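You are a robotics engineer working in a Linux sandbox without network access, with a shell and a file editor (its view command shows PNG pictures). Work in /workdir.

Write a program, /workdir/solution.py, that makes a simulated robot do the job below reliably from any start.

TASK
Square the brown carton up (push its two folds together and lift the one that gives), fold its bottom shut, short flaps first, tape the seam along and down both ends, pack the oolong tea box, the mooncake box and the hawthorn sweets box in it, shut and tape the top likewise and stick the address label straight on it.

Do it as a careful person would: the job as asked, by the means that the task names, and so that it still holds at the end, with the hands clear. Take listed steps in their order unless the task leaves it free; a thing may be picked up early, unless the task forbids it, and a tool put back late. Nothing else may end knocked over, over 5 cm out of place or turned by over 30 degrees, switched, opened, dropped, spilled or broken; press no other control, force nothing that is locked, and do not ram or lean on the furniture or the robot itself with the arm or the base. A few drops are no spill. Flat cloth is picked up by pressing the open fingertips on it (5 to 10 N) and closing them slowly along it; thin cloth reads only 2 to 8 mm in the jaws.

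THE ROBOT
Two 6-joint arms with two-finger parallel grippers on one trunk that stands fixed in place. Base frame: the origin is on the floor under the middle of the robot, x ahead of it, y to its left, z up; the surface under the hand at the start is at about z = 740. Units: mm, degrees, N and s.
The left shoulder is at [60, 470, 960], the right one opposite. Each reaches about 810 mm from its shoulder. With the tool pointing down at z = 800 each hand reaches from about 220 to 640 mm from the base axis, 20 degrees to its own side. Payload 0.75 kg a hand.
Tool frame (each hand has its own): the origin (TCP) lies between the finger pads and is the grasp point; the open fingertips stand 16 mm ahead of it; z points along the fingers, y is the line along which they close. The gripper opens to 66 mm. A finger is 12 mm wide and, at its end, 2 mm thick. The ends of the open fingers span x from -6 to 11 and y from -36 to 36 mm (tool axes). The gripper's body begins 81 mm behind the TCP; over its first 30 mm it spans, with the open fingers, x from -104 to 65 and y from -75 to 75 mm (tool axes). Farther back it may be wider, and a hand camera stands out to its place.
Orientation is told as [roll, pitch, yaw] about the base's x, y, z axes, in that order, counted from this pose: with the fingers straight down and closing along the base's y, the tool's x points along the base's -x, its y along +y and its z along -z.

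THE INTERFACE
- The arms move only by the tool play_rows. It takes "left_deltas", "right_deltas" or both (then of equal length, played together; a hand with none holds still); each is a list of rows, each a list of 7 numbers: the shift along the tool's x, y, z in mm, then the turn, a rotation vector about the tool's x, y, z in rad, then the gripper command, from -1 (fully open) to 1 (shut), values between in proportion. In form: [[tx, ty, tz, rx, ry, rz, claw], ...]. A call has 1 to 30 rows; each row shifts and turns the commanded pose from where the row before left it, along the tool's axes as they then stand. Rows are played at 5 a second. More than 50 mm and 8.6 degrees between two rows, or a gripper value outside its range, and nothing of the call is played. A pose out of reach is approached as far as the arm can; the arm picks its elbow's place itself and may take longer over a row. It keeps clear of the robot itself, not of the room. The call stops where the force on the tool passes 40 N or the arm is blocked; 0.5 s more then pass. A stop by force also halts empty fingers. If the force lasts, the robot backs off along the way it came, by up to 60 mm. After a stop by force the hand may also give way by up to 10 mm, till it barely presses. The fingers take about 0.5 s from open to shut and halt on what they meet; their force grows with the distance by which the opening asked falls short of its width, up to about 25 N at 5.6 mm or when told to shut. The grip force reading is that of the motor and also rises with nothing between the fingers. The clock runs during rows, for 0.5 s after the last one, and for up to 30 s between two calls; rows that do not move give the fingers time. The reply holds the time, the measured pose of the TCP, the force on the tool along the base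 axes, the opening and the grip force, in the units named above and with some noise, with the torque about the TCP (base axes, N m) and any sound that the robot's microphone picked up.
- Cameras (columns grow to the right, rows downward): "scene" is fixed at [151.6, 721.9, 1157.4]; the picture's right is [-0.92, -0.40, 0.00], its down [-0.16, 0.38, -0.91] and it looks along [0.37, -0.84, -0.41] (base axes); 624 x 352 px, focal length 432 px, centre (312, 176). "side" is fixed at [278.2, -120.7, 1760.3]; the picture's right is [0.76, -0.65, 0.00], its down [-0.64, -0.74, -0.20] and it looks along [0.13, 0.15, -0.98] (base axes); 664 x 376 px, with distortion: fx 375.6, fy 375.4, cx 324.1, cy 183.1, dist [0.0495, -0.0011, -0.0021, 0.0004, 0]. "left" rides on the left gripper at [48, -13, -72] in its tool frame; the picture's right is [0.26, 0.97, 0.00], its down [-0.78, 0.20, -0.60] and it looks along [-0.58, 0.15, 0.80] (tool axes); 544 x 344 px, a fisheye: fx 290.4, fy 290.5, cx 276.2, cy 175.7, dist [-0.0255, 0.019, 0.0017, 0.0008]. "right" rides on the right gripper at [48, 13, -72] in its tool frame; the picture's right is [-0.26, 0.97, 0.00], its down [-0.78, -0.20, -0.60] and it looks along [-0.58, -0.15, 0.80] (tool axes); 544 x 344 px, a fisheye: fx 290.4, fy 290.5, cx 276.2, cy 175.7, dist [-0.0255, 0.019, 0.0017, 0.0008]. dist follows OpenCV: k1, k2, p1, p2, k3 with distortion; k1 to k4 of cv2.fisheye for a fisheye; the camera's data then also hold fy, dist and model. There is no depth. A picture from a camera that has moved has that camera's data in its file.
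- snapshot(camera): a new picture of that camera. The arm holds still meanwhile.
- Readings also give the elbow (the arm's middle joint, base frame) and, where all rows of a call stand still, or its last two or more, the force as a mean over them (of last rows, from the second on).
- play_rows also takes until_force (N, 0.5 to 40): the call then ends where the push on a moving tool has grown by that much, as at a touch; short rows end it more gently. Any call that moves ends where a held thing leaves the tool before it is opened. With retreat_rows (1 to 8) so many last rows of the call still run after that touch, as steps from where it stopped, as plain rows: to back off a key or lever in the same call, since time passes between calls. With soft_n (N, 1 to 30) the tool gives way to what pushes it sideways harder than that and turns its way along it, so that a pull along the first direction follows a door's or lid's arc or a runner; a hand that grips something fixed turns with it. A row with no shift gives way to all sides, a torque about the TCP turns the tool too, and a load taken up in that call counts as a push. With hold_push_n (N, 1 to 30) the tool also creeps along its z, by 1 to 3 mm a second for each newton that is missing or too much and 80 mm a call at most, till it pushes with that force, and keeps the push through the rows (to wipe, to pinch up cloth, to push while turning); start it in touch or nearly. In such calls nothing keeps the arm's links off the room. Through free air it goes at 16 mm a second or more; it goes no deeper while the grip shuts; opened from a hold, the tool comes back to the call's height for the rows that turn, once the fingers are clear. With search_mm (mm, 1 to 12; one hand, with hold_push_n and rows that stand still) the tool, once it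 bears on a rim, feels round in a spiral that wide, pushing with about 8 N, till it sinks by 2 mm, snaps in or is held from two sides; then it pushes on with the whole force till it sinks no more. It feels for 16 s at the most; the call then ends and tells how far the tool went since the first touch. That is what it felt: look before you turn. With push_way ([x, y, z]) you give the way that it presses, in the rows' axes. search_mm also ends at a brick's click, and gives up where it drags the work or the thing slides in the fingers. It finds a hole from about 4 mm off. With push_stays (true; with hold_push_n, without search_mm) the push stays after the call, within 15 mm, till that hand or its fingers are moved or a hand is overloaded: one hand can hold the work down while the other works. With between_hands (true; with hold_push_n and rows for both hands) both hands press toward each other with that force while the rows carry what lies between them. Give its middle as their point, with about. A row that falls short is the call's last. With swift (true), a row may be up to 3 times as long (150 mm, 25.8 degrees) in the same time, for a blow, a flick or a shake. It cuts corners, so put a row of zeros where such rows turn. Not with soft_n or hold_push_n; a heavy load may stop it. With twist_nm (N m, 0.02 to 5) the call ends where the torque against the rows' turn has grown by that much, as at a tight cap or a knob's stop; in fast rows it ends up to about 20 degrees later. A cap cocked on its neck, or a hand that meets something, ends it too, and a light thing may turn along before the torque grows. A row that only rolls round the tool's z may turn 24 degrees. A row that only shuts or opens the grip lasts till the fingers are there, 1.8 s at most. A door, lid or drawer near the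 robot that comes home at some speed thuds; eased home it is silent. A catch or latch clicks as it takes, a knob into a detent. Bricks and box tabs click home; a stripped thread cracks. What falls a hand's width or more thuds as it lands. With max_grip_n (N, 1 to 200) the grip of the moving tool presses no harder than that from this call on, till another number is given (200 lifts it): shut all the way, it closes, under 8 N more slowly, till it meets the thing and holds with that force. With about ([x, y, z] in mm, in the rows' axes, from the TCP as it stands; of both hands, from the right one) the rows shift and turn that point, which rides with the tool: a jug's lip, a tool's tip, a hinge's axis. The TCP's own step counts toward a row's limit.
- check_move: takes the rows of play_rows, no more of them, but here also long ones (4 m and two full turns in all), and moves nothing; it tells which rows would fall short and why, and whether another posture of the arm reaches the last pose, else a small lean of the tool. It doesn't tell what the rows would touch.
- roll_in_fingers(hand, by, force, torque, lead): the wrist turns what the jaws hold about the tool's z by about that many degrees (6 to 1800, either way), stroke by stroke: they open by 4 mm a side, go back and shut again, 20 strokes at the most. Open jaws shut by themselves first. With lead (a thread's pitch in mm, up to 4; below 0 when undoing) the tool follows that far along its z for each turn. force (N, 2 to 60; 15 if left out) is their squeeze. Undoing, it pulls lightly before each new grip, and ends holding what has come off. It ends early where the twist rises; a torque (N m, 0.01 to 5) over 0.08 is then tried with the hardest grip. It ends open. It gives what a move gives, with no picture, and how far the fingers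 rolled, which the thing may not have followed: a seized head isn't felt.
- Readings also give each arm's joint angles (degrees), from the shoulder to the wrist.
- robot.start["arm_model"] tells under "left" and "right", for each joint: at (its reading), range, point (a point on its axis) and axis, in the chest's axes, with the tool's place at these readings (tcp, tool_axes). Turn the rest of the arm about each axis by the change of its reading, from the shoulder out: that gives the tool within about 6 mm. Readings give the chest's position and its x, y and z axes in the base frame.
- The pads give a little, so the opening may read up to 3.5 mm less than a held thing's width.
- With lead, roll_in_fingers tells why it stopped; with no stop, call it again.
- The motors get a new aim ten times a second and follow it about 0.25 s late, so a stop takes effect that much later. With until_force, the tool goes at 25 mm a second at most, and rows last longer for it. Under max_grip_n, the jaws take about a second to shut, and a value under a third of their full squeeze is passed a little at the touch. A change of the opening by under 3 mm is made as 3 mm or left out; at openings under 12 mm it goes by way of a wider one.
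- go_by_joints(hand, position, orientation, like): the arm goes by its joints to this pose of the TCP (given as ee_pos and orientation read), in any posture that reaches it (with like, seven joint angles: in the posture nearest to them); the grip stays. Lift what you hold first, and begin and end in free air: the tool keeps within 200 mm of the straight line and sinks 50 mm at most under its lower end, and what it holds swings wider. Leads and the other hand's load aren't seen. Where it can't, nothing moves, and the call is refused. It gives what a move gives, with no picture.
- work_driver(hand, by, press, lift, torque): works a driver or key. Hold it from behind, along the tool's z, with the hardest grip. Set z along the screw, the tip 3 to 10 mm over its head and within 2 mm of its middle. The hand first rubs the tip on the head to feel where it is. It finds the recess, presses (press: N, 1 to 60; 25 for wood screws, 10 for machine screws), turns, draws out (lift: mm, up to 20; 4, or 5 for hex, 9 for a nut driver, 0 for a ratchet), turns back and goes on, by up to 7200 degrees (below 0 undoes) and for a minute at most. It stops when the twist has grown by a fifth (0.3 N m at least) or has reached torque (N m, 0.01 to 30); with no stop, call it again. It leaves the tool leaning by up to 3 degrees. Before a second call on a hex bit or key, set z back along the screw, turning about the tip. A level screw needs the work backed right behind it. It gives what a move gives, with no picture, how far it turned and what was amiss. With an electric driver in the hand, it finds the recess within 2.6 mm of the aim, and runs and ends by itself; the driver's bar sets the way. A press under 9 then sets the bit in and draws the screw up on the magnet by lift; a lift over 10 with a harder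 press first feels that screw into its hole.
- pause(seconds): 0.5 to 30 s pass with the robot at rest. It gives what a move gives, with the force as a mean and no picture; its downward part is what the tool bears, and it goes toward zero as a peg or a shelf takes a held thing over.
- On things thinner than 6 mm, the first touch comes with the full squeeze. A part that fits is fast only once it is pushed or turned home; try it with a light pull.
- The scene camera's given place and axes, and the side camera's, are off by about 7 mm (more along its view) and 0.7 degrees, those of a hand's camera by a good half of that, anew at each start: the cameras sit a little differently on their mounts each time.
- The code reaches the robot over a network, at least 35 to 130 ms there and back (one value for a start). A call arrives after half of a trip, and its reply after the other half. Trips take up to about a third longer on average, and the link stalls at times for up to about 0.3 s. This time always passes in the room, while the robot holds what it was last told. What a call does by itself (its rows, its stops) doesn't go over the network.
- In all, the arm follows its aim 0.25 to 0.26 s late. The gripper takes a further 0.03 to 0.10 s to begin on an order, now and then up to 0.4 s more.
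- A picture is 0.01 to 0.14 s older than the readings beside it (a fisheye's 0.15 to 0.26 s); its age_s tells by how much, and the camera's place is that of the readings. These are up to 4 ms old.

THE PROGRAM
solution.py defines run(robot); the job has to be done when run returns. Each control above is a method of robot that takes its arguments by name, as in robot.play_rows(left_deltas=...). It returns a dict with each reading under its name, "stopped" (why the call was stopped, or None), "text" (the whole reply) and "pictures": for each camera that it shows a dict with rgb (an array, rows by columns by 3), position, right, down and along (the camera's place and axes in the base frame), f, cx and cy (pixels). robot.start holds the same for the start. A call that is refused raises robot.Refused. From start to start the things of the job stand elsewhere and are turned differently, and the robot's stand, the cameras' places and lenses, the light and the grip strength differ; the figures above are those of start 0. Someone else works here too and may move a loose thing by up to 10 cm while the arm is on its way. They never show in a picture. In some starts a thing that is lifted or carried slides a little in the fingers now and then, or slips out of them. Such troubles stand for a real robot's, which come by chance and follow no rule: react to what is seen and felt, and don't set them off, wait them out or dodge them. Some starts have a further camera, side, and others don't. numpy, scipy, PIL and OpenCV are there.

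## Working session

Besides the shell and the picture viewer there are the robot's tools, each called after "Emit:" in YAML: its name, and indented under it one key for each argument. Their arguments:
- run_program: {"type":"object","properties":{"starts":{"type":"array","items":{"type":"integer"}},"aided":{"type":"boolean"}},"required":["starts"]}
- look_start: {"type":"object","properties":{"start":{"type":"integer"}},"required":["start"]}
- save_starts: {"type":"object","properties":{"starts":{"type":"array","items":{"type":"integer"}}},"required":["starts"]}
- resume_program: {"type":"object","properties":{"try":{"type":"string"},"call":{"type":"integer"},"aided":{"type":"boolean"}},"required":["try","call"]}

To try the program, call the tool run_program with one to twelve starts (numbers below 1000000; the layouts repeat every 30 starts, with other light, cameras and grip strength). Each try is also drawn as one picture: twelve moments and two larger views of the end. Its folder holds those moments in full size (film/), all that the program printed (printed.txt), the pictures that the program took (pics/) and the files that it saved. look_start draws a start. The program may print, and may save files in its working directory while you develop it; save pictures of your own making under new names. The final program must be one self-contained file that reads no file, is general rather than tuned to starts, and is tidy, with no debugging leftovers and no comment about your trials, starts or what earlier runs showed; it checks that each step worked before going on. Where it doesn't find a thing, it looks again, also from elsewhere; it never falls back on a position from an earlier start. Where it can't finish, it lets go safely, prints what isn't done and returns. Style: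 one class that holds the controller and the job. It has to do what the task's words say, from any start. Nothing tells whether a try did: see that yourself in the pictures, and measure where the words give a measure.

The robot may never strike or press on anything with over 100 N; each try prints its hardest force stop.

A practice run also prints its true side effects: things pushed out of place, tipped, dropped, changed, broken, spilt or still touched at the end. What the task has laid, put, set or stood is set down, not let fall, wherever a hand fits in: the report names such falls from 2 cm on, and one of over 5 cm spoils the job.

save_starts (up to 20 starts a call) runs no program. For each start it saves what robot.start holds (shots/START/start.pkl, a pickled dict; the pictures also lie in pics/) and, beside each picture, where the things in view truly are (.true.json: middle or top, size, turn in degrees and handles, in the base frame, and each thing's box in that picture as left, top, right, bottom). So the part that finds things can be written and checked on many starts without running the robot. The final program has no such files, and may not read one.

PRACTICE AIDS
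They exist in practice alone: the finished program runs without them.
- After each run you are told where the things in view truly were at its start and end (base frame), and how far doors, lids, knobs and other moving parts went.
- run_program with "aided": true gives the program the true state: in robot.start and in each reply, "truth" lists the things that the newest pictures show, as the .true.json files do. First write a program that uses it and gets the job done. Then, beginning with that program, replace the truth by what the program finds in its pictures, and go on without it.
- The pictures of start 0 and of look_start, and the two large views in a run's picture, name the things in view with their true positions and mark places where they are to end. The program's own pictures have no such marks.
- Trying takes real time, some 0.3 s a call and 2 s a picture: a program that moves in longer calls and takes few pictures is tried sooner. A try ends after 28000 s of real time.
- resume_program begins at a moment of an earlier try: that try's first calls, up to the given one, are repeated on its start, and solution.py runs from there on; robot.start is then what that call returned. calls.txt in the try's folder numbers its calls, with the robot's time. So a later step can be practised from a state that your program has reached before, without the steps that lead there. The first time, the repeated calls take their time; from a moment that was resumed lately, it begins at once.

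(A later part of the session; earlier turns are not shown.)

```bash
cd /workdir; ls; ls dev dev/src; wc -l dev/src/*.py; cat solution.py; cat dev/wrap.py
```

```text
dev
pics
runs
shots
solution.py
start0
v
dev:
__pycache__
build.py
cal.py
camerr.py
design.py
dry.py
dry2.py
dry3.py
ed.py
errfit.py
geo.py
job.py
lay.py
lay2.py
lib.py
mont.py
p.sh
pnp.py
pre.py
reach.py
s.sh
sq.py
src
st
st2
t.py
viz.py
wrap.py

dev/src:
00_base.py
10_vision.py
20_things.py
30_core.py
40_table.py
50_carton.py
60_tape.py
70_pack.py
80_label.py
90_job.py
  192 dev/src/00_base.py
  244 dev/src/10_vision.py
   94 dev/src/20_things.py
  314 dev/src/30_core.py
  276 dev/src/40_table.py
  291 dev/src/50_carton.py
  202 dev/src/60_tape.py
   69 dev/src/70_pack.py
   66 dev/src/80_label.py
   72 dev/src/90_job.py
 1820 total
import sys; sys.path.insert(0,'/workdir/dev')
from sq import *
def run(robot):
    P=begin(robot); b=dict(rt=32,lt=10,dr=-3,dl=-3,wr=4,wl=5)
    series(P,[b]*8+[dict(b,dr=-5,dl=-5)]*4+[dict(b,dr=0,dl=0)]*5+[dict(b,rt=26)]*3)
"""dev wrapper: state saving for resume, truth, pictures"""
import sys,os,pickle,glob,time,traceback; sys.path.insert(0,'/workdir/dev')
import job; from job import *
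np.set_printoptions(precision=1,suppress=True,linewidth=170)
class Spy:
    def __init__(s,robot): s.r=robot; s.start=robot.start; s.Refused=robot.Refused; s.n=0; s.truth={}; s.last=robot.start; s.note(robot.start)
    def note(s,r):
        for t in r.get('truth',[]): s.truth[t['name']]=t
        if 'left_ee_pos' in r: s.last=r
    def __getattr__(s,k):
        def call(**kw):
            r=getattr(s.r,k)(**kw); s.n+=1; s.note(r)
            if k!='snapshot':
                odd=[l[:200] for l in r['text'].split('\n') if l and not l.startswith(('left_','right_','clock','chest','left joints','right joints','stops so far'))]
                if odd: print('   !!#%d'%s.n,odd)
            return r
        return call
def key(r): return np.r_[r['clock']*8,np.array(r['left_ee_pos'])+r['right_ee_pos'],r['left_joint angles']]
def begin(robot,cls=Packer):
    spy=Spy(robot); P=cls(spy); P.done=0
    if robot.start['clock']>0:
        fs=sorted(glob.glob('/workdir/dev/st2/*.key'),key=os.path.getmtime,reverse=True)
        f=min(fs,key=lambda f:np.abs(np.loadtxt(f)-key(robot.start)).sum().round()); st=pickle.load(open(f[:-4]+'.pkl','rb'))
        spy.n,spy.truth=st.pop('_n'),st.pop('_truth'); P.__dict__.update(st); P.reading=robot.start
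        if 'carton' in P.things and len(P.things['carton'][1])==3: P.things['carton']=FLAT,P.things['carton'][1]
    return P
def mark(P,tag=''):
    if getattr(P,'dry',False): return
    P.wait(.5); os.makedirs('/workdir/dev/st2',exist_ok=True); f='/workdir/dev/st2/%d_%d'%(time.time()*100,P.robot.n)
    st={k:v for k,v in P.__dict__.items() if k not in('robot',) and not callable(v)}; st['reading']={k:v for k,v in P.reading.items() if k not in('pictures',)}
    pickle.dump(dict(st,_n=P.robot.n,_truth=P.robot.truth),open(f+'.pkl','wb')); np.savetxt(f+'.key',key(P.reading))
    print('== call %d t=%.0f %s'%(P.robot.n,P.reading['clock'],tag))
def show(P,tag='',hs=HANDS):
    f=lambda v:' '.join('%.0f'%x for x in v)
    print('  #%d'%P.robot.n,tag,' || '.join('%s %s lag %s F %s w %.1f'%(h[0],f(P.pose(h)[0]),f(P.lag(h)),f(P.reading.get(h+'_mean force',P.reading[h+'_wrist_force'])),P.width(h)) for h in hs))
def ang(P):
    if not P.robot.truth: return
    T=P.robot.truth; c=T.get('brown carton',{})
    print('      T',c.get('centre'),c.get('yaw'),c.get('tilt'),' '.join(''.join(w[0] if w!='back' else 'k' for w in n.split()[2:] if w!='flap')+'=%d'%t['now'] for n,t in sorted(T.items()) if 'now' in t))
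def tell(P,*keys):
    for n,t in P.robot.truth.items():
        if any(k in n for k in keys) and 'goal' not in n: print('      T',n.replace('brown carton ',''),t.get('centre',t.get('top')),*[f'{k}={t[k]}' for k in('yaw','tilt','now','foot_top_z') if k in t])
def trueflat(P):
    from pnp import truepose
    v=truepose(P.robot.truth); return vec(*(v[:2]+70*heading(v[2])[:2]),v[2])
def draw(views,shape,colours=None,name=None,cols=4,w=460):
    ims=[]
    for v in views:
        im=cv2.resize(v['rgb'][...,::-1],None,fx=2,fy=2)
        for s in (shape if isinstance(shape,list) else [shape]):
            for u in outline(v,s)[1]: cv2.circle(im,tuple(np.int32((u+.25)*2*16)),24,(255,0,255),-1,cv2.LINE_AA,4)
        ims.append(cv2.resize(im,(w,w*344//544),interpolation=cv2.INTER_AREA))
    ims+=[ims[0]*0]*(-len(ims)%cols); cv2.imwrite(name,np.vstack([np.hstack(ims[i:i+cols]) for i in range(0,len(ims),cols)]))
PAL=np.array([(150,200,150),(60,100,150),(0,140,255),(0,255,255),(0,0,255),(0,130,0),(128,128,128),(0,0,0),(255,255,255)],np.uint8)
def crops(views,shape,name,size=220,cols=6,classes=True,pad=20):
    ims=[]
    for v in views:
        px=project(v,shape.reshape(-1,3)); c=(px.max(0)+px.min(0))/2; r=np.ptp(px,axis=0).max()/2+pad
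        if not(0<c[0]<v['rgb'].shape[1] and 0<c[1]<v['rgb'].shape[0]): continue
        k=size/(2*r); M=np.array([[k,0,size/2-k*c[0]],[0,k,size/2-k*c[1]]])
        for src in (v['rgb'][...,::-1],PAL[v['colour']])[:1+classes]:
            im=cv2.warpAffine(src,M,(size,size))
            for u in outline(v,shape)[1]: cv2.circle(im,tuple(np.int32((M@np.r_[u,1])*16)),20,(255,0,255),-1,cv2.LINE_AA,4)
            ims.append(im)
    ims+=[ims[0]*0]*(-len(ims)%cols); cv2.imwrite(name,np.vstack([np.hstack(ims[i:i+cols]) for i in range(0,len(ims),cols)]))
def trace(P,moves=True,fits=True):
    """prints after each move and fit"""
    real=job.fit; mv=P.move
    def f(*a,**k):
        r=real(*a,**k)
        if len(r[0])<10: print('    fit',sys._getframe(1).f_code.co_qualname.split('.')[1],r[0],'%.2f'%r[1])
        else: print('    calib %.2f'%r[1])
        return r
    if fits: job.fit=f
    def m(paths,*a,**k):
        r=mv(paths,*a,**k); fr=sys._getframe(1)
        while fr.f_code.co_name in('go','settle','bear','travel','m','split'): name=fr.f_code.co_name; fr=fr.f_back
        if P.verbose and (P.verbose is True or fr.f_code.co_name in P.verbose): show(P,'%s:%d'%(fr.f_code.co_name[:12],fr.f_lineno),list(paths)); P.extra()
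        return r
    P.move=m; P.verbose=moves; P.extra=lambda:ang(P)
    lk=P.look
    def look(*c):
        V=lk(*c); P.__dict__.setdefault('_n_looks',0); pickle.dump([{k:v for k,v in w.items() if k not in('light',)} for w in V],open('views%03d.pkl'%P.robot.n,'wb')); return V
    P.look=look
def loadviews(f):
    V=pickle.load(open(f,'rb'))
    for v in V: sort_colours(v,None)
    return V
def steps(P,*S):
    for name,f in S:
        if name=='lay': P.lay_out(); P.lay_out=lambda:0; mark(P,name); continue
        try: f()
        except Exception as e: print('FAIL',name,repr(e),[x.lineno for x in traceback.extract_tb(sys.exc_info()[2])][1:]); return False
        mark(P,name); ang(P)
    return True
_ang=ang
def ang(P):
    T=P.robot.truth; c=T.get('brown carton')
    if c: print('      T %d %d %d y%d t%d'%(*c['centre'],c['yaw'],c.get('tilt',0)),' '.join(''.join(w[0] if w!='back' else 'k' for w in n.split()[2:] if w!='flap')+'=%d'%t['now'] for n,t in sorted(T.items()) if 'now' in t and abs(t['now'])>2 and not n.endswith(('back wall','right wall'))))
def gun(P):
    t=P.robot.truth.get('red tape gun')
    if t: print('      T gun %d %d %d y%d t%d'%(*t['centre'],t['yaw'],t.get('tilt',0)),end='')
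    if P.gun_grip is not None:
        p,Q=P.pose(LEFT); m=p+Q@P.gun_grip[0]; r=p+Q@(P.gun_grip[0]+P.gun_grip[1]@GUN_ROLLER); c=P.things['carton'][1]
        print(' model-true',(m-t['centre']).round(),'roller',((r-placed(UP*(P.level+ON_BOTTOM),c))@turn(UP,c[2])).round(),end='')
    print()
def gun(P):
    t=P.robot.truth.get('red tape gun'); c=P.robot.truth.get('brown carton')
    if not t: return
    s='      T gun '
    if P.gun_grip is not None and c:
        p,Q=P.pose(LEFT); m=p+Q@P.gun_grip[0]; G=Q@P.gun_grip[1]
        h=vec(*t['handles'][0])-t['centre']; hm=G@vec(-93.7,-19,0); Gt=turn(np.cross(unit(hm),unit(h)),57.3)@G
        R=turn(UP,P.things['carton'][1][2]); a=P.things['carton'][1][2]; a=a+wrap(c['yaw']-a,180); Rt=turn(UP,a)
        side=np.sign((vec(*c['centre'])-placed(0*UP,P.things['carton'][1]))@R[:,1]); mid=vec(*c['centre'])-71.5*side*Rt[:,1]+UP*54
        s+='true-model %s rot %s roller %s true %s'%(((t['centre']-m)@G).round(),(turn_of(G.T@Gt))[1:].round(),P.roller().round(),((t['centre']+Gt@GUN_ROLLER-mid)@Rt).round())
    else: s+='%d %d %d y%d t%d'%(*t['centre'],t['yaw'],t.get('tilt',0))
    print(s)
def strip(views,pose,level,name,extra=()):
    """the seam unrolled, one row a view"""
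    u,a=np.meshgrid(np.arange(-205,205,.4),np.arange(60,-60,-.8))
    pts=placed(np.dstack([np.clip(u,-103,103),a,level+ON_BOTTOM-np.maximum(0,np.abs(u)-103)]),pose); rows=[]
    for v in views:
        px=project(v,pts).astype(np.float32); im=cv2.remap(v['rgb'][...,::-1],px[...,0],px[...,1],cv2.INTER_CUBIC)
        e=(v['eye']-placed(0*UP,pose))@heading(pose[2]); im[(np.abs(u)>103)&(e*np.sign(u)<110)]=0
        for x in(-153,-103,103,153): cv2.line(im,(int((x+205)/.4),0),(int((x+205)/.4),15),(255,0,255))
        cv2.putText(im,v['camera'],(5,30),0,.5,(255,255,255)); rows.append(im)
    cv2.imwrite(name,np.vstack(rows))
def fine(P,names,per=1,pics=False):
    """plays the waypoints of these methods one by one, with prints"""
    mv=P.move; P._shots=[]
    def split(paths,speed=BRISK,rest=0,**k):
        a=(speed,); k['rest']=rest
        stack=[f.name for f in traceback.extract_stack()]
        if not set(stack)&set(names) or set(stack)&{'travel','insist'}: return mv(paths,*a,**k)
        n=len(next(iter(paths.values())))
        for i in range(0,n,per):
            r=mv({h:w[i:i+per] for h,w in paths.items()},*a,**(k if i+per>=n else {**k,'rest':0})); show(P,'',list(paths)); ang(P)
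            if pics: P._shots.append([P.robot.snapshot(camera=c)['pictures'][c]['rgb'] for c in pics])
            if not r: return False
        return True
    P.move=split
def sheet(P,name,w=320,cols=4):
    ims=[cv2.resize(im[...,::-1],(w,w*9//16),interpolation=cv2.INTER_AREA) for s in P._shots for im in s]
    ims+=[ims[0]*0]*(-len(ims)%cols); cv2.imwrite(name,np.vstack([np.hstack(ims[i:i+cols]) for i in range(0,len(ims),cols)]))
def roller(P):
    """true and believed roller in the carton's frame (from the top's middle)"""
    P.robot.snapshot(camera='scene'); t=P.robot.truth.get('red tape gun'); c=P.robot.truth.get('brown carton')
    if not t or P.gun_grip is None: return
    p,Q=P.pose(LEFT); G=Q@P.gun_grip[1]; pose=P.things['carton'][1]
    h=vec(*t['handles'][0])-t['centre']; hm=G@vec(-93.7,-19,0); Gt=turn(np.cross(unit(hm),unit(h)),57.3)@G
    a=pose[2]+wrap(c['yaw']-pose[2],180); Rt=turn(UP,a); side=np.sign((vec(*c['centre'])-placed(0*UP,pose))@Rt[:,1]); mid=vec(*c['centre'])-71.5*side*Rt[:,1]; mid[2]=TABLE+P.level+ON_BOTTOM-(3 if P.level==ON_BOTTOM else 0)
    x=Rt.T@Gt[:,0]; xm=Rt.T@G[:,0]
    print('      T roller',((t['centre']+Gt@GUN_ROLLER-mid)@Rt).round(),'model',((p+Q@P.contact[LEFT]-mid)@Rt).round(),'lean %.0f/%.0f side %.0f'%(np.degrees(np.arctan2(-x[0],-x[2])),np.degrees(np.arctan2(-xm[0],-xm[2])),np.degrees(np.arcsin(x[1]))),'carton',((mid-placed(0*UP,pose))@Rt)[:2].round(),'top',c['centre'][2]-740)
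def seat(P):
    """true minus model of the gun, in the gun's axes"""
    t=P.robot.truth.get('red tape gun')
    if not t or P.gun_grip is None: return
    p,Q=P.pose(LEFT); m=p+Q@P.gun_grip[0]; G=Q@P.gun_grip[1]
    h=vec(*t['handles'][0])-t['centre']; hm=G@vec(-93.7,-19,0); Gt=turn(np.cross(unit(hm),unit(h)),57.3)@G
    print('      T seat',((t['centre']+Gt@GUN_PIVOT-m-G@GUN_PIVOT)@G).round(),turn_of(G.T@Gt)[1:].round())
class Quit(BaseException): pass
def whole(P,upto=99,moves=False,patience=1):
    """the whole job from the marked step on, with marks and prints"""
    trace(P,moves,True); S=P.steps()
    if P.robot.truth:
        mv=P.move
        def m(paths,*a,**k):
            r=mv(paths,*a,**k); fr=sys._getframe(1)
            if fr.f_back.f_code.co_name=='lay_tape' and LEFT in paths and any(np.any(w.get('push',0)) for w in paths[LEFT][-1:]): print('  #%d w %.1f'%(P.robot.n,P.width(LEFT))); roller(P)
            return r
        P.move=m
    def wrap_action(name,f):
        def g():
            try: return f()
            except Exception as e:
                print('FAIL #%d'%P.robot.n,name,repr(e)[:200],[(x.name,x.lineno) for x in traceback.extract_tb(sys.exc_info()[2]) if x.filename.endswith('job.py')][-4:]); show(P); ang(P); raise
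        return g
    def wrap_check(name,f):
        def g():
            r=wrap_action('check '+name,f)()
            if not r:
                print('NOT YET #%d'%P.robot.n,name); ang(P)
                if P.attempt>=patience: raise Quit
            return r
        return g
    try:
        while P.done<min(upto,len(S)):
            name,a,c=S[P.done]
            if not P.achieve(name,wrap_action(name,a),wrap_check(name,c)): print('GAVE UP',name); P.withdraw(); break
            P.done+=1; mark(P,name); ang(P)
            if 'tape' in name: tell(P,'gun')
            if 'pack' in name: tell(P,name[9:])
            if 'label' in name: tell(P,'label')
    except Quit: print('GAVE UP early')
    except Exception: print('CRASH',traceback.format_exc()[-900:])
    print('\n'*3000)
```

```bash
cd /workdir; cat dev/src/00_base.py dev/src/30_core.py
```

```text
"""Makes up a brown carton, packs three boxes in it, tapes it shut and labels it.

Lengths are in mm, angles in degrees, forces in N. Places are in the base frame. The pose of a
thing on the table is (x, y, heading). The pose of a hand is the TCP and a matrix whose columns
are the tool's axes.
"""
import itertools
import re
from functools import partial

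import cv2
import numpy as np
from scipy.ndimage import distance_transform_edt, gaussian_filter1d, map_coordinates
from scipy.optimize import least_squares
from scipy.spatial.transform import Rotation


# ---------------------------------------------------------------------------------- geometry

def vec(*values):
    return np.array(values, float)


AHEAD, LEFTWARD, UP = np.eye(3)
TABLE = 740.0


def norm(v):
    return np.linalg.norm(v, axis=-1)


def unit(v):
    return v / norm(v)


def cos(angle):
    return np.cos(np.radians(angle))


def sin(angle):
    return np.sin(np.radians(angle))


def wrap(angle, period=360):
    return (angle + period / 2) % period - period / 2


def heading(angle):
    return vec(cos(angle), sin(angle), 0)


def bearing(v):
    return np.degrees(np.arctan2(v[1], v[0]))


def turn(axis, angle=1.0):
    """The rotation by angle times the length of axis."""
    return cv2.Rodrigues(np.radians(angle) * np.asarray(axis, float))[0]


def turn_of(matrix):
    """The rotation vector of a matrix."""
    return np.degrees(Rotation.from_matrix(matrix).as_rotvec())


def frame(along, closing):
    """Tool axes with the fingers pointing one way and closing as nearly as can be another."""
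    z = unit(along)
    y = unit(closing - z * (z @ closing))
    return np.column_stack([np.cross(y, z), y, z])


def placed(points, pose):
    """Points of a thing, given in its own axes from the table top, in the base frame."""
    return points @ turn(UP, pose[2]).T + (pose[0], pose[1], TABLE)


def aim(place=None, axes=None, claw=None, push=None):
    """A waypoint of a hand. What is left out stays as it was; push is the force to exert."""
    given = {'place': place, 'axes': axes, 'claw': claw, 'push': push}
    return {key: value for key, value in given.items() if value is not None}


def tip_aim(place, axes, claw=None, push=None, corner=0):
    """A waypoint given by the fingertips: by their middle, or by a corner along the tool's x."""
    return aim(place - axes @ vec(6 * corner, 0, 16), axes, claw, push)


def opening(width):
    return 1 - width / 33


# -------------------------------------------------------------------------------------- arms
# The six joints of either arm are counted in the left arm's sense.

HANDS = LEFT, RIGHT = 'left', 'right'
SIDE = {LEFT: 1, RIGHT: -1}
SHOULDER = {LEFT: vec(60, 470, 960), RIGHT: vec(60, -470, 960)}
JOINT_SENSE = {LEFT: np.ones(6), RIGHT: vec(-1, 1, 1, -1, 1, -1)}
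UPPER_ARM, FOREARM, HAND_LENGTH, ELBOW_SET = 305.94, 300.0, 200.0, 11.31
JOINT_LOW, JOINT_HIGH = vec(-175, -104, 2, -175, -105, -175), vec(175, 70, 178, 175, 126, 175)
JOINT_STIFFNESS = vec(2.3, 4.6, 4.5, 1.5, 2.5, 1.0)  # N m per degree
JOINT_FRICTION = vec(.18, .85, .42, .2, .25, .28)  # degrees by which a joint trails its command
TOOL_DOWN = np.diag([-1.0, 1.0, -1.0])
OPEN, SHUT = -1.0, 1.0
NO_PUSH = np.zeros(3)


def links(hand, q):
    """The elbow, the wrist, and the frames of the waist, the forearm, the wrist and the tool."""
    waist = turn(UP, -q[0])
    elbow = SHOULDER[hand] + UPPER_ARM * waist @ vec(sin(q[1] + ELBOW_SET), 0, cos(q[1] + ELBOW_SET))
    forearm = waist @ turn(LEFTWARD, q[1] + q[2] - 90) @ turn(AHEAD, -q[3])
    flange = forearm @ turn(LEFTWARD, q[4]) @ turn(AHEAD, -q[5])
    return elbow, elbow + FOREARM * forearm[:, 0], waist, forearm, flange[:, ::-1] * (-1, 1, 1)


def forward(hand, q):
    _, wrist, _, _, axes = links(hand, q)
    return wrist + HAND_LENGTH * axes[:, 2], axes


def inverse(hand, place, axes, near=None):
    """Joint angles for a pose: nearest to near, or else with the wrist bent down.

    A pose that is too far away gives the outstretched arm, which is outside the joints' range.
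    """
    wrist = place - HAND_LENGTH * axes[:, 2] - SHOULDER[hand]
    span = norm(wrist)
    lift = np.degrees(np.arctan2(wrist[2], norm(wrist[:2])) + np.arccos(np.clip(
        (UPPER_ARM ** 2 + span ** 2 - FOREARM ** 2) / (2 * UPPER_ARM * span), -1, 1)))
    bend = np.degrees(np.arccos(np.clip(
        (span ** 2 - UPPER_ARM ** 2 - FOREARM ** 2) / (2 * UPPER_ARM * FOREARM), -1, 1)))
    forearm = turn(UP, bearing(wrist)) @ turn(LEFTWARD, bend - lift)
    m = forearm.T @ (axes * (-1, 1, 1))[:, ::-1]
    q = vec(-bearing(wrist), 90 - lift - ELBOW_SET, bend + ELBOW_SET, -bearing((-m[2, 0], m[1, 0])),
            np.degrees(np.arccos(np.clip(m[0, 0], -1, 1))), -bearing((m[0, 2], m[0, 1])))
    if near is None:
        return q
    flipped = q * (1, 1, 1, 1, -1, 1) + (0, 0, 0, 180, 0, 180)
    return near + min(wrap(q - near), wrap(flipped - near), key=lambda step: np.abs(step).sum())


def joint_margin(q):
    """How far a posture is from the joints' limits and from the outstretched arm."""
    return min((q - JOINT_LOW).min(), (JOINT_HIGH - q).min(), q[2] - ELBOW_SET - 12)


def jacobian(hand, q, point):
    """The shift of a point of the tool frame (m per radian) by each joint, one row a joint."""
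    elbow, wrist, waist, forearm, axes = links(hand, q)
    pivots = np.array([SHOULDER[hand], SHOULDER[hand], elbow, wrist, wrist, wrist])
    ways = np.array([-UP, waist[:, 1], waist[:, 1], -forearm[:, 0], forearm[:, 1], -axes[:, 2]])
    return np.cross(ways, wrist + axes @ (point + (0, 0, HAND_LENGTH)) - pivots) / 1000


def reaches(hand, waypoint, margin=4):
    """Whether a waypoint lies within the joints' range, away from the straight wrist."""
    q = inverse(hand, waypoint['place'], waypoint['axes'])
    return joint_margin(q) > margin and q[4] > 8


def facing(angle, tilt, roll=0):
    """Tool axes with the fingers tilted from straight down toward a heading, the camera behind them.

    With roll the wrist also leans to the left of that heading.
    """
    return turn(UP, angle) @ turn(AHEAD, -roll) @ turn(LEFTWARD, -tilt) @ TOOL_DOWN


def sag(hand, q):
    """The degrees by which the arm's own weight bends its joints."""
    elbow, wrist = links(hand, q)[:2]
    outward = heading(-q[0])
    return vec(0, (elbow + 2 * wrist - 3 * SHOULDER[hand]) @ outward / 920, (wrist - elbow) @ outward / 750, 0, 0, 0)


def camera_mount(hand):
    """The place and the axes (right, down, along) of a hand's camera in the tool frame."""
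    axes = turn(UP, -15 * SIDE[hand]) @ turn(LEFTWARD, -36.5) @ turn(UP, 90)
    return vec(48, -13 * SIDE[hand], -72), axes


def viewing(hand, eye, target, downward):
    """The waypoint that has the hand's camera at eye, with the target above the fingers."""
    offset, mount = camera_mount(hand)
    along = unit(target - eye)
    right = unit(np.cross(downward, along))
    axes = np.column_stack([right, np.cross(along, right), along]) @ turn(AHEAD, -12) @ mount.T
    return aim(eye - axes @ offset, axes)


# ----------------------------------------------------------------------------------- the job

FINGERTIPS = vec(0, 0, 16)
FAST, BRISK, SLOW, CREEP = 200, 120, 70, 40  # mm/s
# Pairs of waypoints for looking: at the carton, at each hand's side of the table, and from elsewhere.
REST, OVERVIEW, *ELSEWHERE = (
    {hand: viewing(hand, vec(x, y * SIDE[hand], z), vec(at_x, at_y * SIDE[hand], at_z), UP) for hand in HANDS}
    for x, y, z, at_x, at_y, at_z in [(300, 320, 1110, 390, 0, 820), (290, 320, 1140, 440, 310, 740),
                                      (460, 240, 1150, 420, 60, 780), (260, 170, 1150, 420, 120, 780),
                                      (420, 460, 1150, 440, 250, 760)])
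HOVER = 110
BOX_GRIP, GUN_WEIGHT, TOP_PRESS, END_PRESS, SQUEEZE = 10, 5, 10, 13, 14
TAPE_DROP, HOLD_AT = 66, 58
PACKING_TILT, PACKING_ROLL = 4, 9
SHELF_FRONT, SHELF_HEIGHT = 192, 95
PARKING = {LEFT: vec(420, 300), RIGHT: vec(380, -330)}
SQUARING_POSE = vec(420, 45, -90)
STANDING_POSE = vec(370, 70, 80)
WORK_POSE = vec(352, 45, 46)
ROLLING_POSE = vec(393, -8, 11)
PACKING_POSE = {LEFT: vec(370, 50, 60), RIGHT: vec(365, -35, 55)}
LABEL_ASIDE = -12
ROLLING_POSTURE = vec(68, 5, 140, 45, -27, -30)
LABEL_POSTURE = vec(-40, 20, 120, -45, -55, 115)
# Where the hand cameras look at the flat carton from (y to the hand's own side), and their roll.
SURVEY = {LEFT: [(350, 450, 1090, 120), (470, 480, 1000, 30), (300, 230, 1040, 30),
                 (260, 290, 1060, -50), (540, 240, 1060, -80), (350, 420, 1050, -130)],
          RIGHT: [(300, 470, 1090, 80), (530, 320, 970, 60), (270, 220, 1110, 70),
                  (300, 130, 1050, -90), (510, 90, 1080, -90), (320, 440, 1100, -110)]}


class Packer:
    """The controller of both arms, and the job."""

    def __init__(self, robot):
        self.robot = robot
        self.reading = robot.start
        self.fixed_cameras = [name for name in robot.start['pictures'] if name not in HANDS]
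        self.table_tone = {}
        self.mount_error = {name: np.zeros(6) for name in robot.start['pictures']}
        self.joint_error = {hand: np.zeros(6) for hand in HANDS}
        self.goal = {hand: aim(claw=OPEN) for hand in HANDS}
        self.command, self.slack, self.trim = {}, {}, {}
        self.contact = {hand: FINGERTIPS for hand in HANDS}
        self.adrift = set()
        self.table_top = self.furniture = self.gun_home = None
        self.things, self.packed, self.taped = {}, {}, set()
        self.level = self.gun_grip = self.held_box = self.stop_reason = None
        self.attempt = self.rips = self.bad_strips = 0
        for hand in HANDS:
            self.stay(hand)

    # ------------------------------------------------------------------------------- moving

    def read_joints(self, hand):
        axes = Rotation.from_euler('xyz', self.reading[hand + '_orientation'], degrees=True).as_matrix()
        near = np.delete(self.reading[hand + '_joint angles'], 2) * JOINT_SENSE[hand]
        return inverse(hand, vec(*self.reading[hand + '_ee_pos']), axes @ TOOL_DOWN, near)

    def joints(self, hand):
        return self.read_joints(hand) + self.joint_error[hand]

    def pose(self, hand):
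        return forward(hand, self.joints(hand))

    def lag(self, hand):
        """How far the hand is from where it was sent."""
        return self.pose(hand)[0] - self.goal[hand]['place']

    def width(self, hand):
        return self.reading[hand + '_width']

    def stay(self, hand):
        """Takes the place where the hand has come to rest as its goal."""
        self.goal[hand] = {**self.goal[hand], **aim(*self.pose(hand), push=NO_PUSH), 'q': self.joints(hand)}
        self.command[hand] = forward(hand, self.read_joints(hand))
        self.slack[hand], self.trim[hand] = np.zeros(6), np.zeros(6)
        self.adrift.add(hand)

    def row_to(self, hand, goal):
        """The row that leads to a goal, allowing for the joints' errors, friction and softness."""
        q = goal['q']
        self.slack[hand] = np.clip(self.slack[hand] + 3 * (q - self.goal[hand]['q']), -JOINT_FRICTION, JOINT_FRICTION)
        torque = jacobian(hand, q, self.contact[hand]) @ goal['push']
        if hand == LEFT and self.gun_grip is not None:
            torque += jacobian(hand, q, self.gun_grip[0]) @ UP * GUN_WEIGHT
        bend = torque / JOINT_STIFFNESS - sag(hand, q)
        place, axes = forward(hand, q - self.joint_error[hand] + self.slack[hand] + self.trim[hand] + bend)
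        old_place, old_axes = self.command[hand]
        step = np.r_[(place - old_place) @ old_axes, turn_of(old_axes.T @ axes)]
        step /= max(1, norm(step[:3]) / 49, norm(step[3:]) / 8.4)
        self.goal[hand], self.command[hand] = goal, (old_place + old_axes @ step[:3], old_axes @ turn(step[3:]))
        return [*step[:3].tolist(), *np.radians(step[3:]).tolist(), float(goal['claw'])]

    def move(self, paths, speed=BRISK, rest=0, **options):
        """Plays {hand: waypoints} in straight lines, then rest still rows. False if it was stopped."""
        goals = {hand: [self.goal[hand]] for hand in paths}
        for waypoints in zip(*paths.values()):
            legs = {hand: (goals[hand][-1], {**goals[hand][-1], **point}) for hand, point in zip(paths, waypoints)}
            count = int(np.ceil(max(max(norm(b['place'] - a['place']) * 5 / min(speed, 170),
                                        norm(turn_of(b['axes'] @ a['axes'].T)) / min(7, speed / 16),
                                        norm(b['push'] - a['push']) / 3, 1) for a, b in legs.values())))
            for hand, (a, b) in legs.items():
                swing = turn_of(b['axes'] @ a['axes'].T)
                for part in np.arange(1, count + 1) / count:
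                    place, push = (a[key] + part * (b[key] - a[key]) for key in ('place', 'push'))
                    axes = turn(swing, part) @ a['axes']
                    q = inverse(hand, place, axes, goals[hand][-1]['q'])
                    if joint_margin(q) < 0:
                        raise RuntimeError(f'the {hand} hand does not reach {place.round()}')
                    goals[hand].append({**aim(place, axes, b['claw'], push), 'q': q})
        goals = {hand: path[1:] + path[-1:] * rest for hand, path in goals.items()}
        for first in range(0, len(next(iter(goals.values()))), 30):
            rows = {hand + '_deltas': [self.row_to(hand, goal) for goal in path[first:first + 30]]
                    for hand, path in goals.items()}
            self.reading = self.robot.play_rows(**rows, **options)
            self.rips += len(re.findall(r'\brip\b', self.reading['text']))
            if self.reading['stopped']:
                self.take_stop(paths)
                return False
            if 'out of reach' in self.reading['text']:
                self.adrift.update(paths)
        return True

    def take_stop(self, moving):
        """A stop leaves both hands where they are. One that was only holding something down presses again."""
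        reason = self.reading['stopped']
        holding = {hand: [goal] for hand, goal in self.goal.items()
                   if hand not in moving and hand + ' hand' not in reason and goal['push'].any()}
        for hand in HANDS:
            self.stay(hand)
        if holding:
            self.move(holding, CREEP)
        self.stop_reason = reason

    def go(self, paths, speed=BRISK, rest=0, **options):
        """As move, on a way where nothing ought to stop the hands."""
        if not self.move(paths, speed, rest, **options):
            raise RuntimeError(f'the arm was stopped ({self.stop_reason})')

    def shifted(self, hand, shift, **changes):
        return aim(self.goal[hand]['place'] + shift, **changes)

    def settle(self, *hands, within=1.2):
        """Trims the commands till hands in free air are at their goals."""
        for _ in range(3):
            off = [hand for hand in hands if norm(self.lag(hand)) > within]
            if not off:
                return
            for hand in off:
                error = np.clip(self.goal[hand]['q'] - self.joints(hand), -1.5, 1.5)
                self.trim[hand] = self.trim[hand] + error
                self.slack[hand] = np.where(np.abs(error) > .07, np.sign(error) * JOINT_FRICTION, self.slack[hand])
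            self.go({hand: [aim()] for hand in off}, rest=1)

    def bear(self, pushes, depth=25):
        """Creeps hands on till they exert these forces: {hand: force}. False if they sink past a depth."""
        def sunk(since):
            return max((self.pose(hand)[0] - since[hand]) @ unit(push) for hand, push in pushes.items())

        start = {hand: self.pose(hand)[0] for hand in pushes}
        while sunk(start) < depth:
            before = {hand: self.pose(hand)[0] for hand in pushes}
            self.move({hand: [self.shifted(hand, unit(push) * (self.lag(hand) @ unit(push)), push=push)]
                       for hand, push in pushes.items()}, CREEP, rest=1)
            if sunk(before) < .7:
                return True
        return False

    def by_joints(self, hand, q):
        """Lets the robot take a hand to a posture, which also makes its command known exactly."""
        read = q - self.joint_error[hand]
        place, axes = forward(hand, read)
        angles = Rotation.from_matrix(axes @ TOOL_DOWN).as_euler('xyz', degrees=True)
        self.reading = self.robot.go_by_joints(hand=hand, position=place.tolist(), orientation=angles.tolist(),
                                               like=np.insert(read * JOINT_SENSE[hand], 2, 0).tolist())
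        if self.reading['stopped']:
            self.take_stop((hand,))
            raise RuntimeError(f'the arm was stopped ({self.stop_reason})')
        self.stay(hand)
        self.goal[hand].update(aim(*forward(hand, q)), q=q)
        self.command[hand] = place, axes
        self.adrift.discard(hand)

    def travel(self, targets, rest=0):
        """Swings hands by their joints from one pose in free air to another: {hand: waypoint}."""
        ends = {}
        for hand, target in targets.items():
            ends[hand] = inverse(hand, target['place'], target['axes'])
            if self.goal[hand]['q'][4] < 0:
                self.by_joints(hand, ends[hand])
            elif hand in self.adrift or norm(self.lag(hand)) > 15:
                self.by_joints(hand, self.goal[hand]['q'])
            self.trim[hand] = np.zeros(6)
        for count in itertools.count(1):
            paths = {hand: [forward(hand, q) for q in np.linspace(self.goal[hand]['q'], end, count + 1)]
                     for hand, end in ends.items()}
            if all(norm(b[0] - a[0]) < 34 and np.trace(a[1].T @ b[1]) > 1 + 2 * cos(7)
                   for path in paths.values() for a, b in zip(path, path[1:])):
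                break
        self.go({hand: [{**targets[hand], **aim(*pose)} for pose in path[1:]] for hand, path in paths.items()},
                FAST, rest)

    def retire(self, *hands):
        """Takes hands from free air to their resting places, where they look at the carton."""
        self.travel({hand: {**REST[hand], 'claw': OPEN, 'push': NO_PUSH} for hand in hands}, rest=2)

    def wait(self, seconds):
        self.reading = self.robot.pause(seconds=seconds)

    # ------------------------------------------------------------------------------- seeing

    def look(self, *cameras):
        """New views from these cameras."""
        views = []
        for name in cameras:
            view = dict(self.robot.snapshot(camera=name)['pictures'][name], camera=name)
            view['told'] = vec(*view['position']), np.column_stack([view['right'], view['down'], view['along']])
            if name in HANDS:
                view['q'] = self.read_joints(name)
                place, axes = forward(name, view['q'])
                view['told'] = (view['told'][0] - place) @ axes, axes.T @ view['told'][1]
            self.place_camera(view)
            self.table_tone[name] = sort_colours(view, self.table_tone.get(name))
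            views.append(view)
        return views

    def place_camera(self, view):
        """Puts a view's camera where the calibration says that it truly is."""
        name = view['camera']
        error = self.mount_error[name]
        view['eye'], view['axes'] = view['told'][0] + error[3:], turn(error[:3]) @ view['told'][1]
        if name in HANDS:
            place, axes = forward(name, view['q'] + self.joint_error[name])
            view['eye'], view['axes'] = place + axes @ view['eye'], axes @ view['axes']

    def find_flat(self, views):
        """The flat carton. The slots between its upper flaps tell its ends apart."""
        pose, score = search([(FLAT, share(views, 8, CARTON_COLOURS))], range(0, 180, 4))
        if score < .5:
            return None
        pose, _ = fit(lambda v: placed(FLAT, v), pose, (20, 20, 8), views, CARTON_COLOURS)
        darkness = []
        for end in (-1, 1):
            strip = placed(corners(np.arange(10, 51, 2) * end, np.r_[-110:-60:5, 65:115:5], (9,)), pose)
            dips = []
            for view in views:
                pixels = project(view, strip)
                light = lookup(view['light'][..., 0], pixels, np.nan, order=1).reshape(21, 2, -1).mean(2)
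                card = np.isin(lookup(view['colour'], pixels, DARK), CARTON_COLOURS).reshape(21, 2, -1).mean((0, 2))
                dips += list((1 - light.min(0) / np.median(light, 0))[card > .75])
            darkness.append(np.nanmean([0, *dips]))
        if darkness[1] > darkness[0]:
            pose[2] += 180
        pose, support = fit(lambda v: placed(FLAT, v), pose, (20, 20, 8), views, CARTON_COLOURS, (5, 3))
        return (FLAT, vec(*pose[:2], wrap(pose[2] + 90) - 90)) if support > .2 else None

    def look_from(self, post, hands=HANDS):
        """Takes hands from free air to a post, open, and returns views from them and the fixed cameras."""
        self.travel({hand: {**post[hand], 'claw': OPEN, 'push': NO_PUSH} for hand in hands}, rest=2)
        return self.look(*hands, *self.fixed_cameras)

    def insist(self, finder, name, hands=HANDS):
        """What a finder makes of new views. If it finds nothing, the hands look from elsewhere."""
        for post in [REST, OVERVIEW][::1 if name == 'carton' else -1] + ELSEWHERE:
            found = finder(self.look_from(post, hands))
            if found is not None:
                return found
        raise RuntimeError(f'the {name} is not to be seen')

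    def calibrate(self):
        """Finds the errors of the joints and the cameras from views of the flat carton.

        Returns the views.
        """
        for _ in range(3):
            _, rough = self.insist(self.find_flat, 'carton')
            target = vec(np.clip(rough[0], 370, 480), np.clip(rough[1], 30, 170), TABLE)
            views = []
            for stations in zip(*SURVEY.values()):
                targets = {}
                for hand, (x, y, z, roll) in zip(SURVEY, stations):
                    eye = vec(x, y * SIDE[hand], z)
                    targets[hand] = viewing(hand, eye, target, turn(unit(target - eye), roll * SIDE[hand]) @ AHEAD)
                self.travel(targets, rest=2)
                views += self.look(*HANDS)
            views += self.look_from(OVERVIEW) + self.look_from(REST)
            if self.adjust(views, [(FLAT, CARTON_COLOURS, rough)], (40, 24, 12, 6, 3, 3)) > .7:
                return views
        raise RuntimeError('the cameras do not agree with one another')

    def adjust(self, views, marks, reaches):
        """Fits the errors to views of marks (shape, colours, pose). Returns the share of the edges that agrees."""
        names = list(self.mount_error)
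        before = dict(self.joint_error)
        shapes, palette, poses = zip(*marks)
        spreads = [vec(1.2, .5, .5, 3, .8, 2)] * 2 + [vec(.5, .5, .5, 3, 3, 3) * (1 if name in HANDS else 2) for name in names]

        def shapes_of(values):
            places, errors = np.split(values, [3 * len(marks)])
            errors = errors.reshape(-1, 6)
            self.joint_error, self.mount_error = dict(zip(HANDS, errors)), dict(zip(names, errors[2:]))
            for view in views:
                self.place_camera(view)
            return [placed(shape, pose) for shape, pose in zip(shapes, places.reshape(-1, 3))]

        guess = np.concatenate([*poses, *self.joint_error.values(), *self.mount_error.values()])
        spread = np.concatenate([(20, 20, 5)] * len(marks) + spreads)
        _, support = fit_together(shapes_of, guess, spread, views, palette, reaches)
        for hand in HANDS:
            q = self.goal[hand]['q'] + self.joint_error[hand] - before[hand]
            self.goal[hand] = {**self.goal[hand], **aim(*forward(hand, q)), 'q': q}
        return support
```

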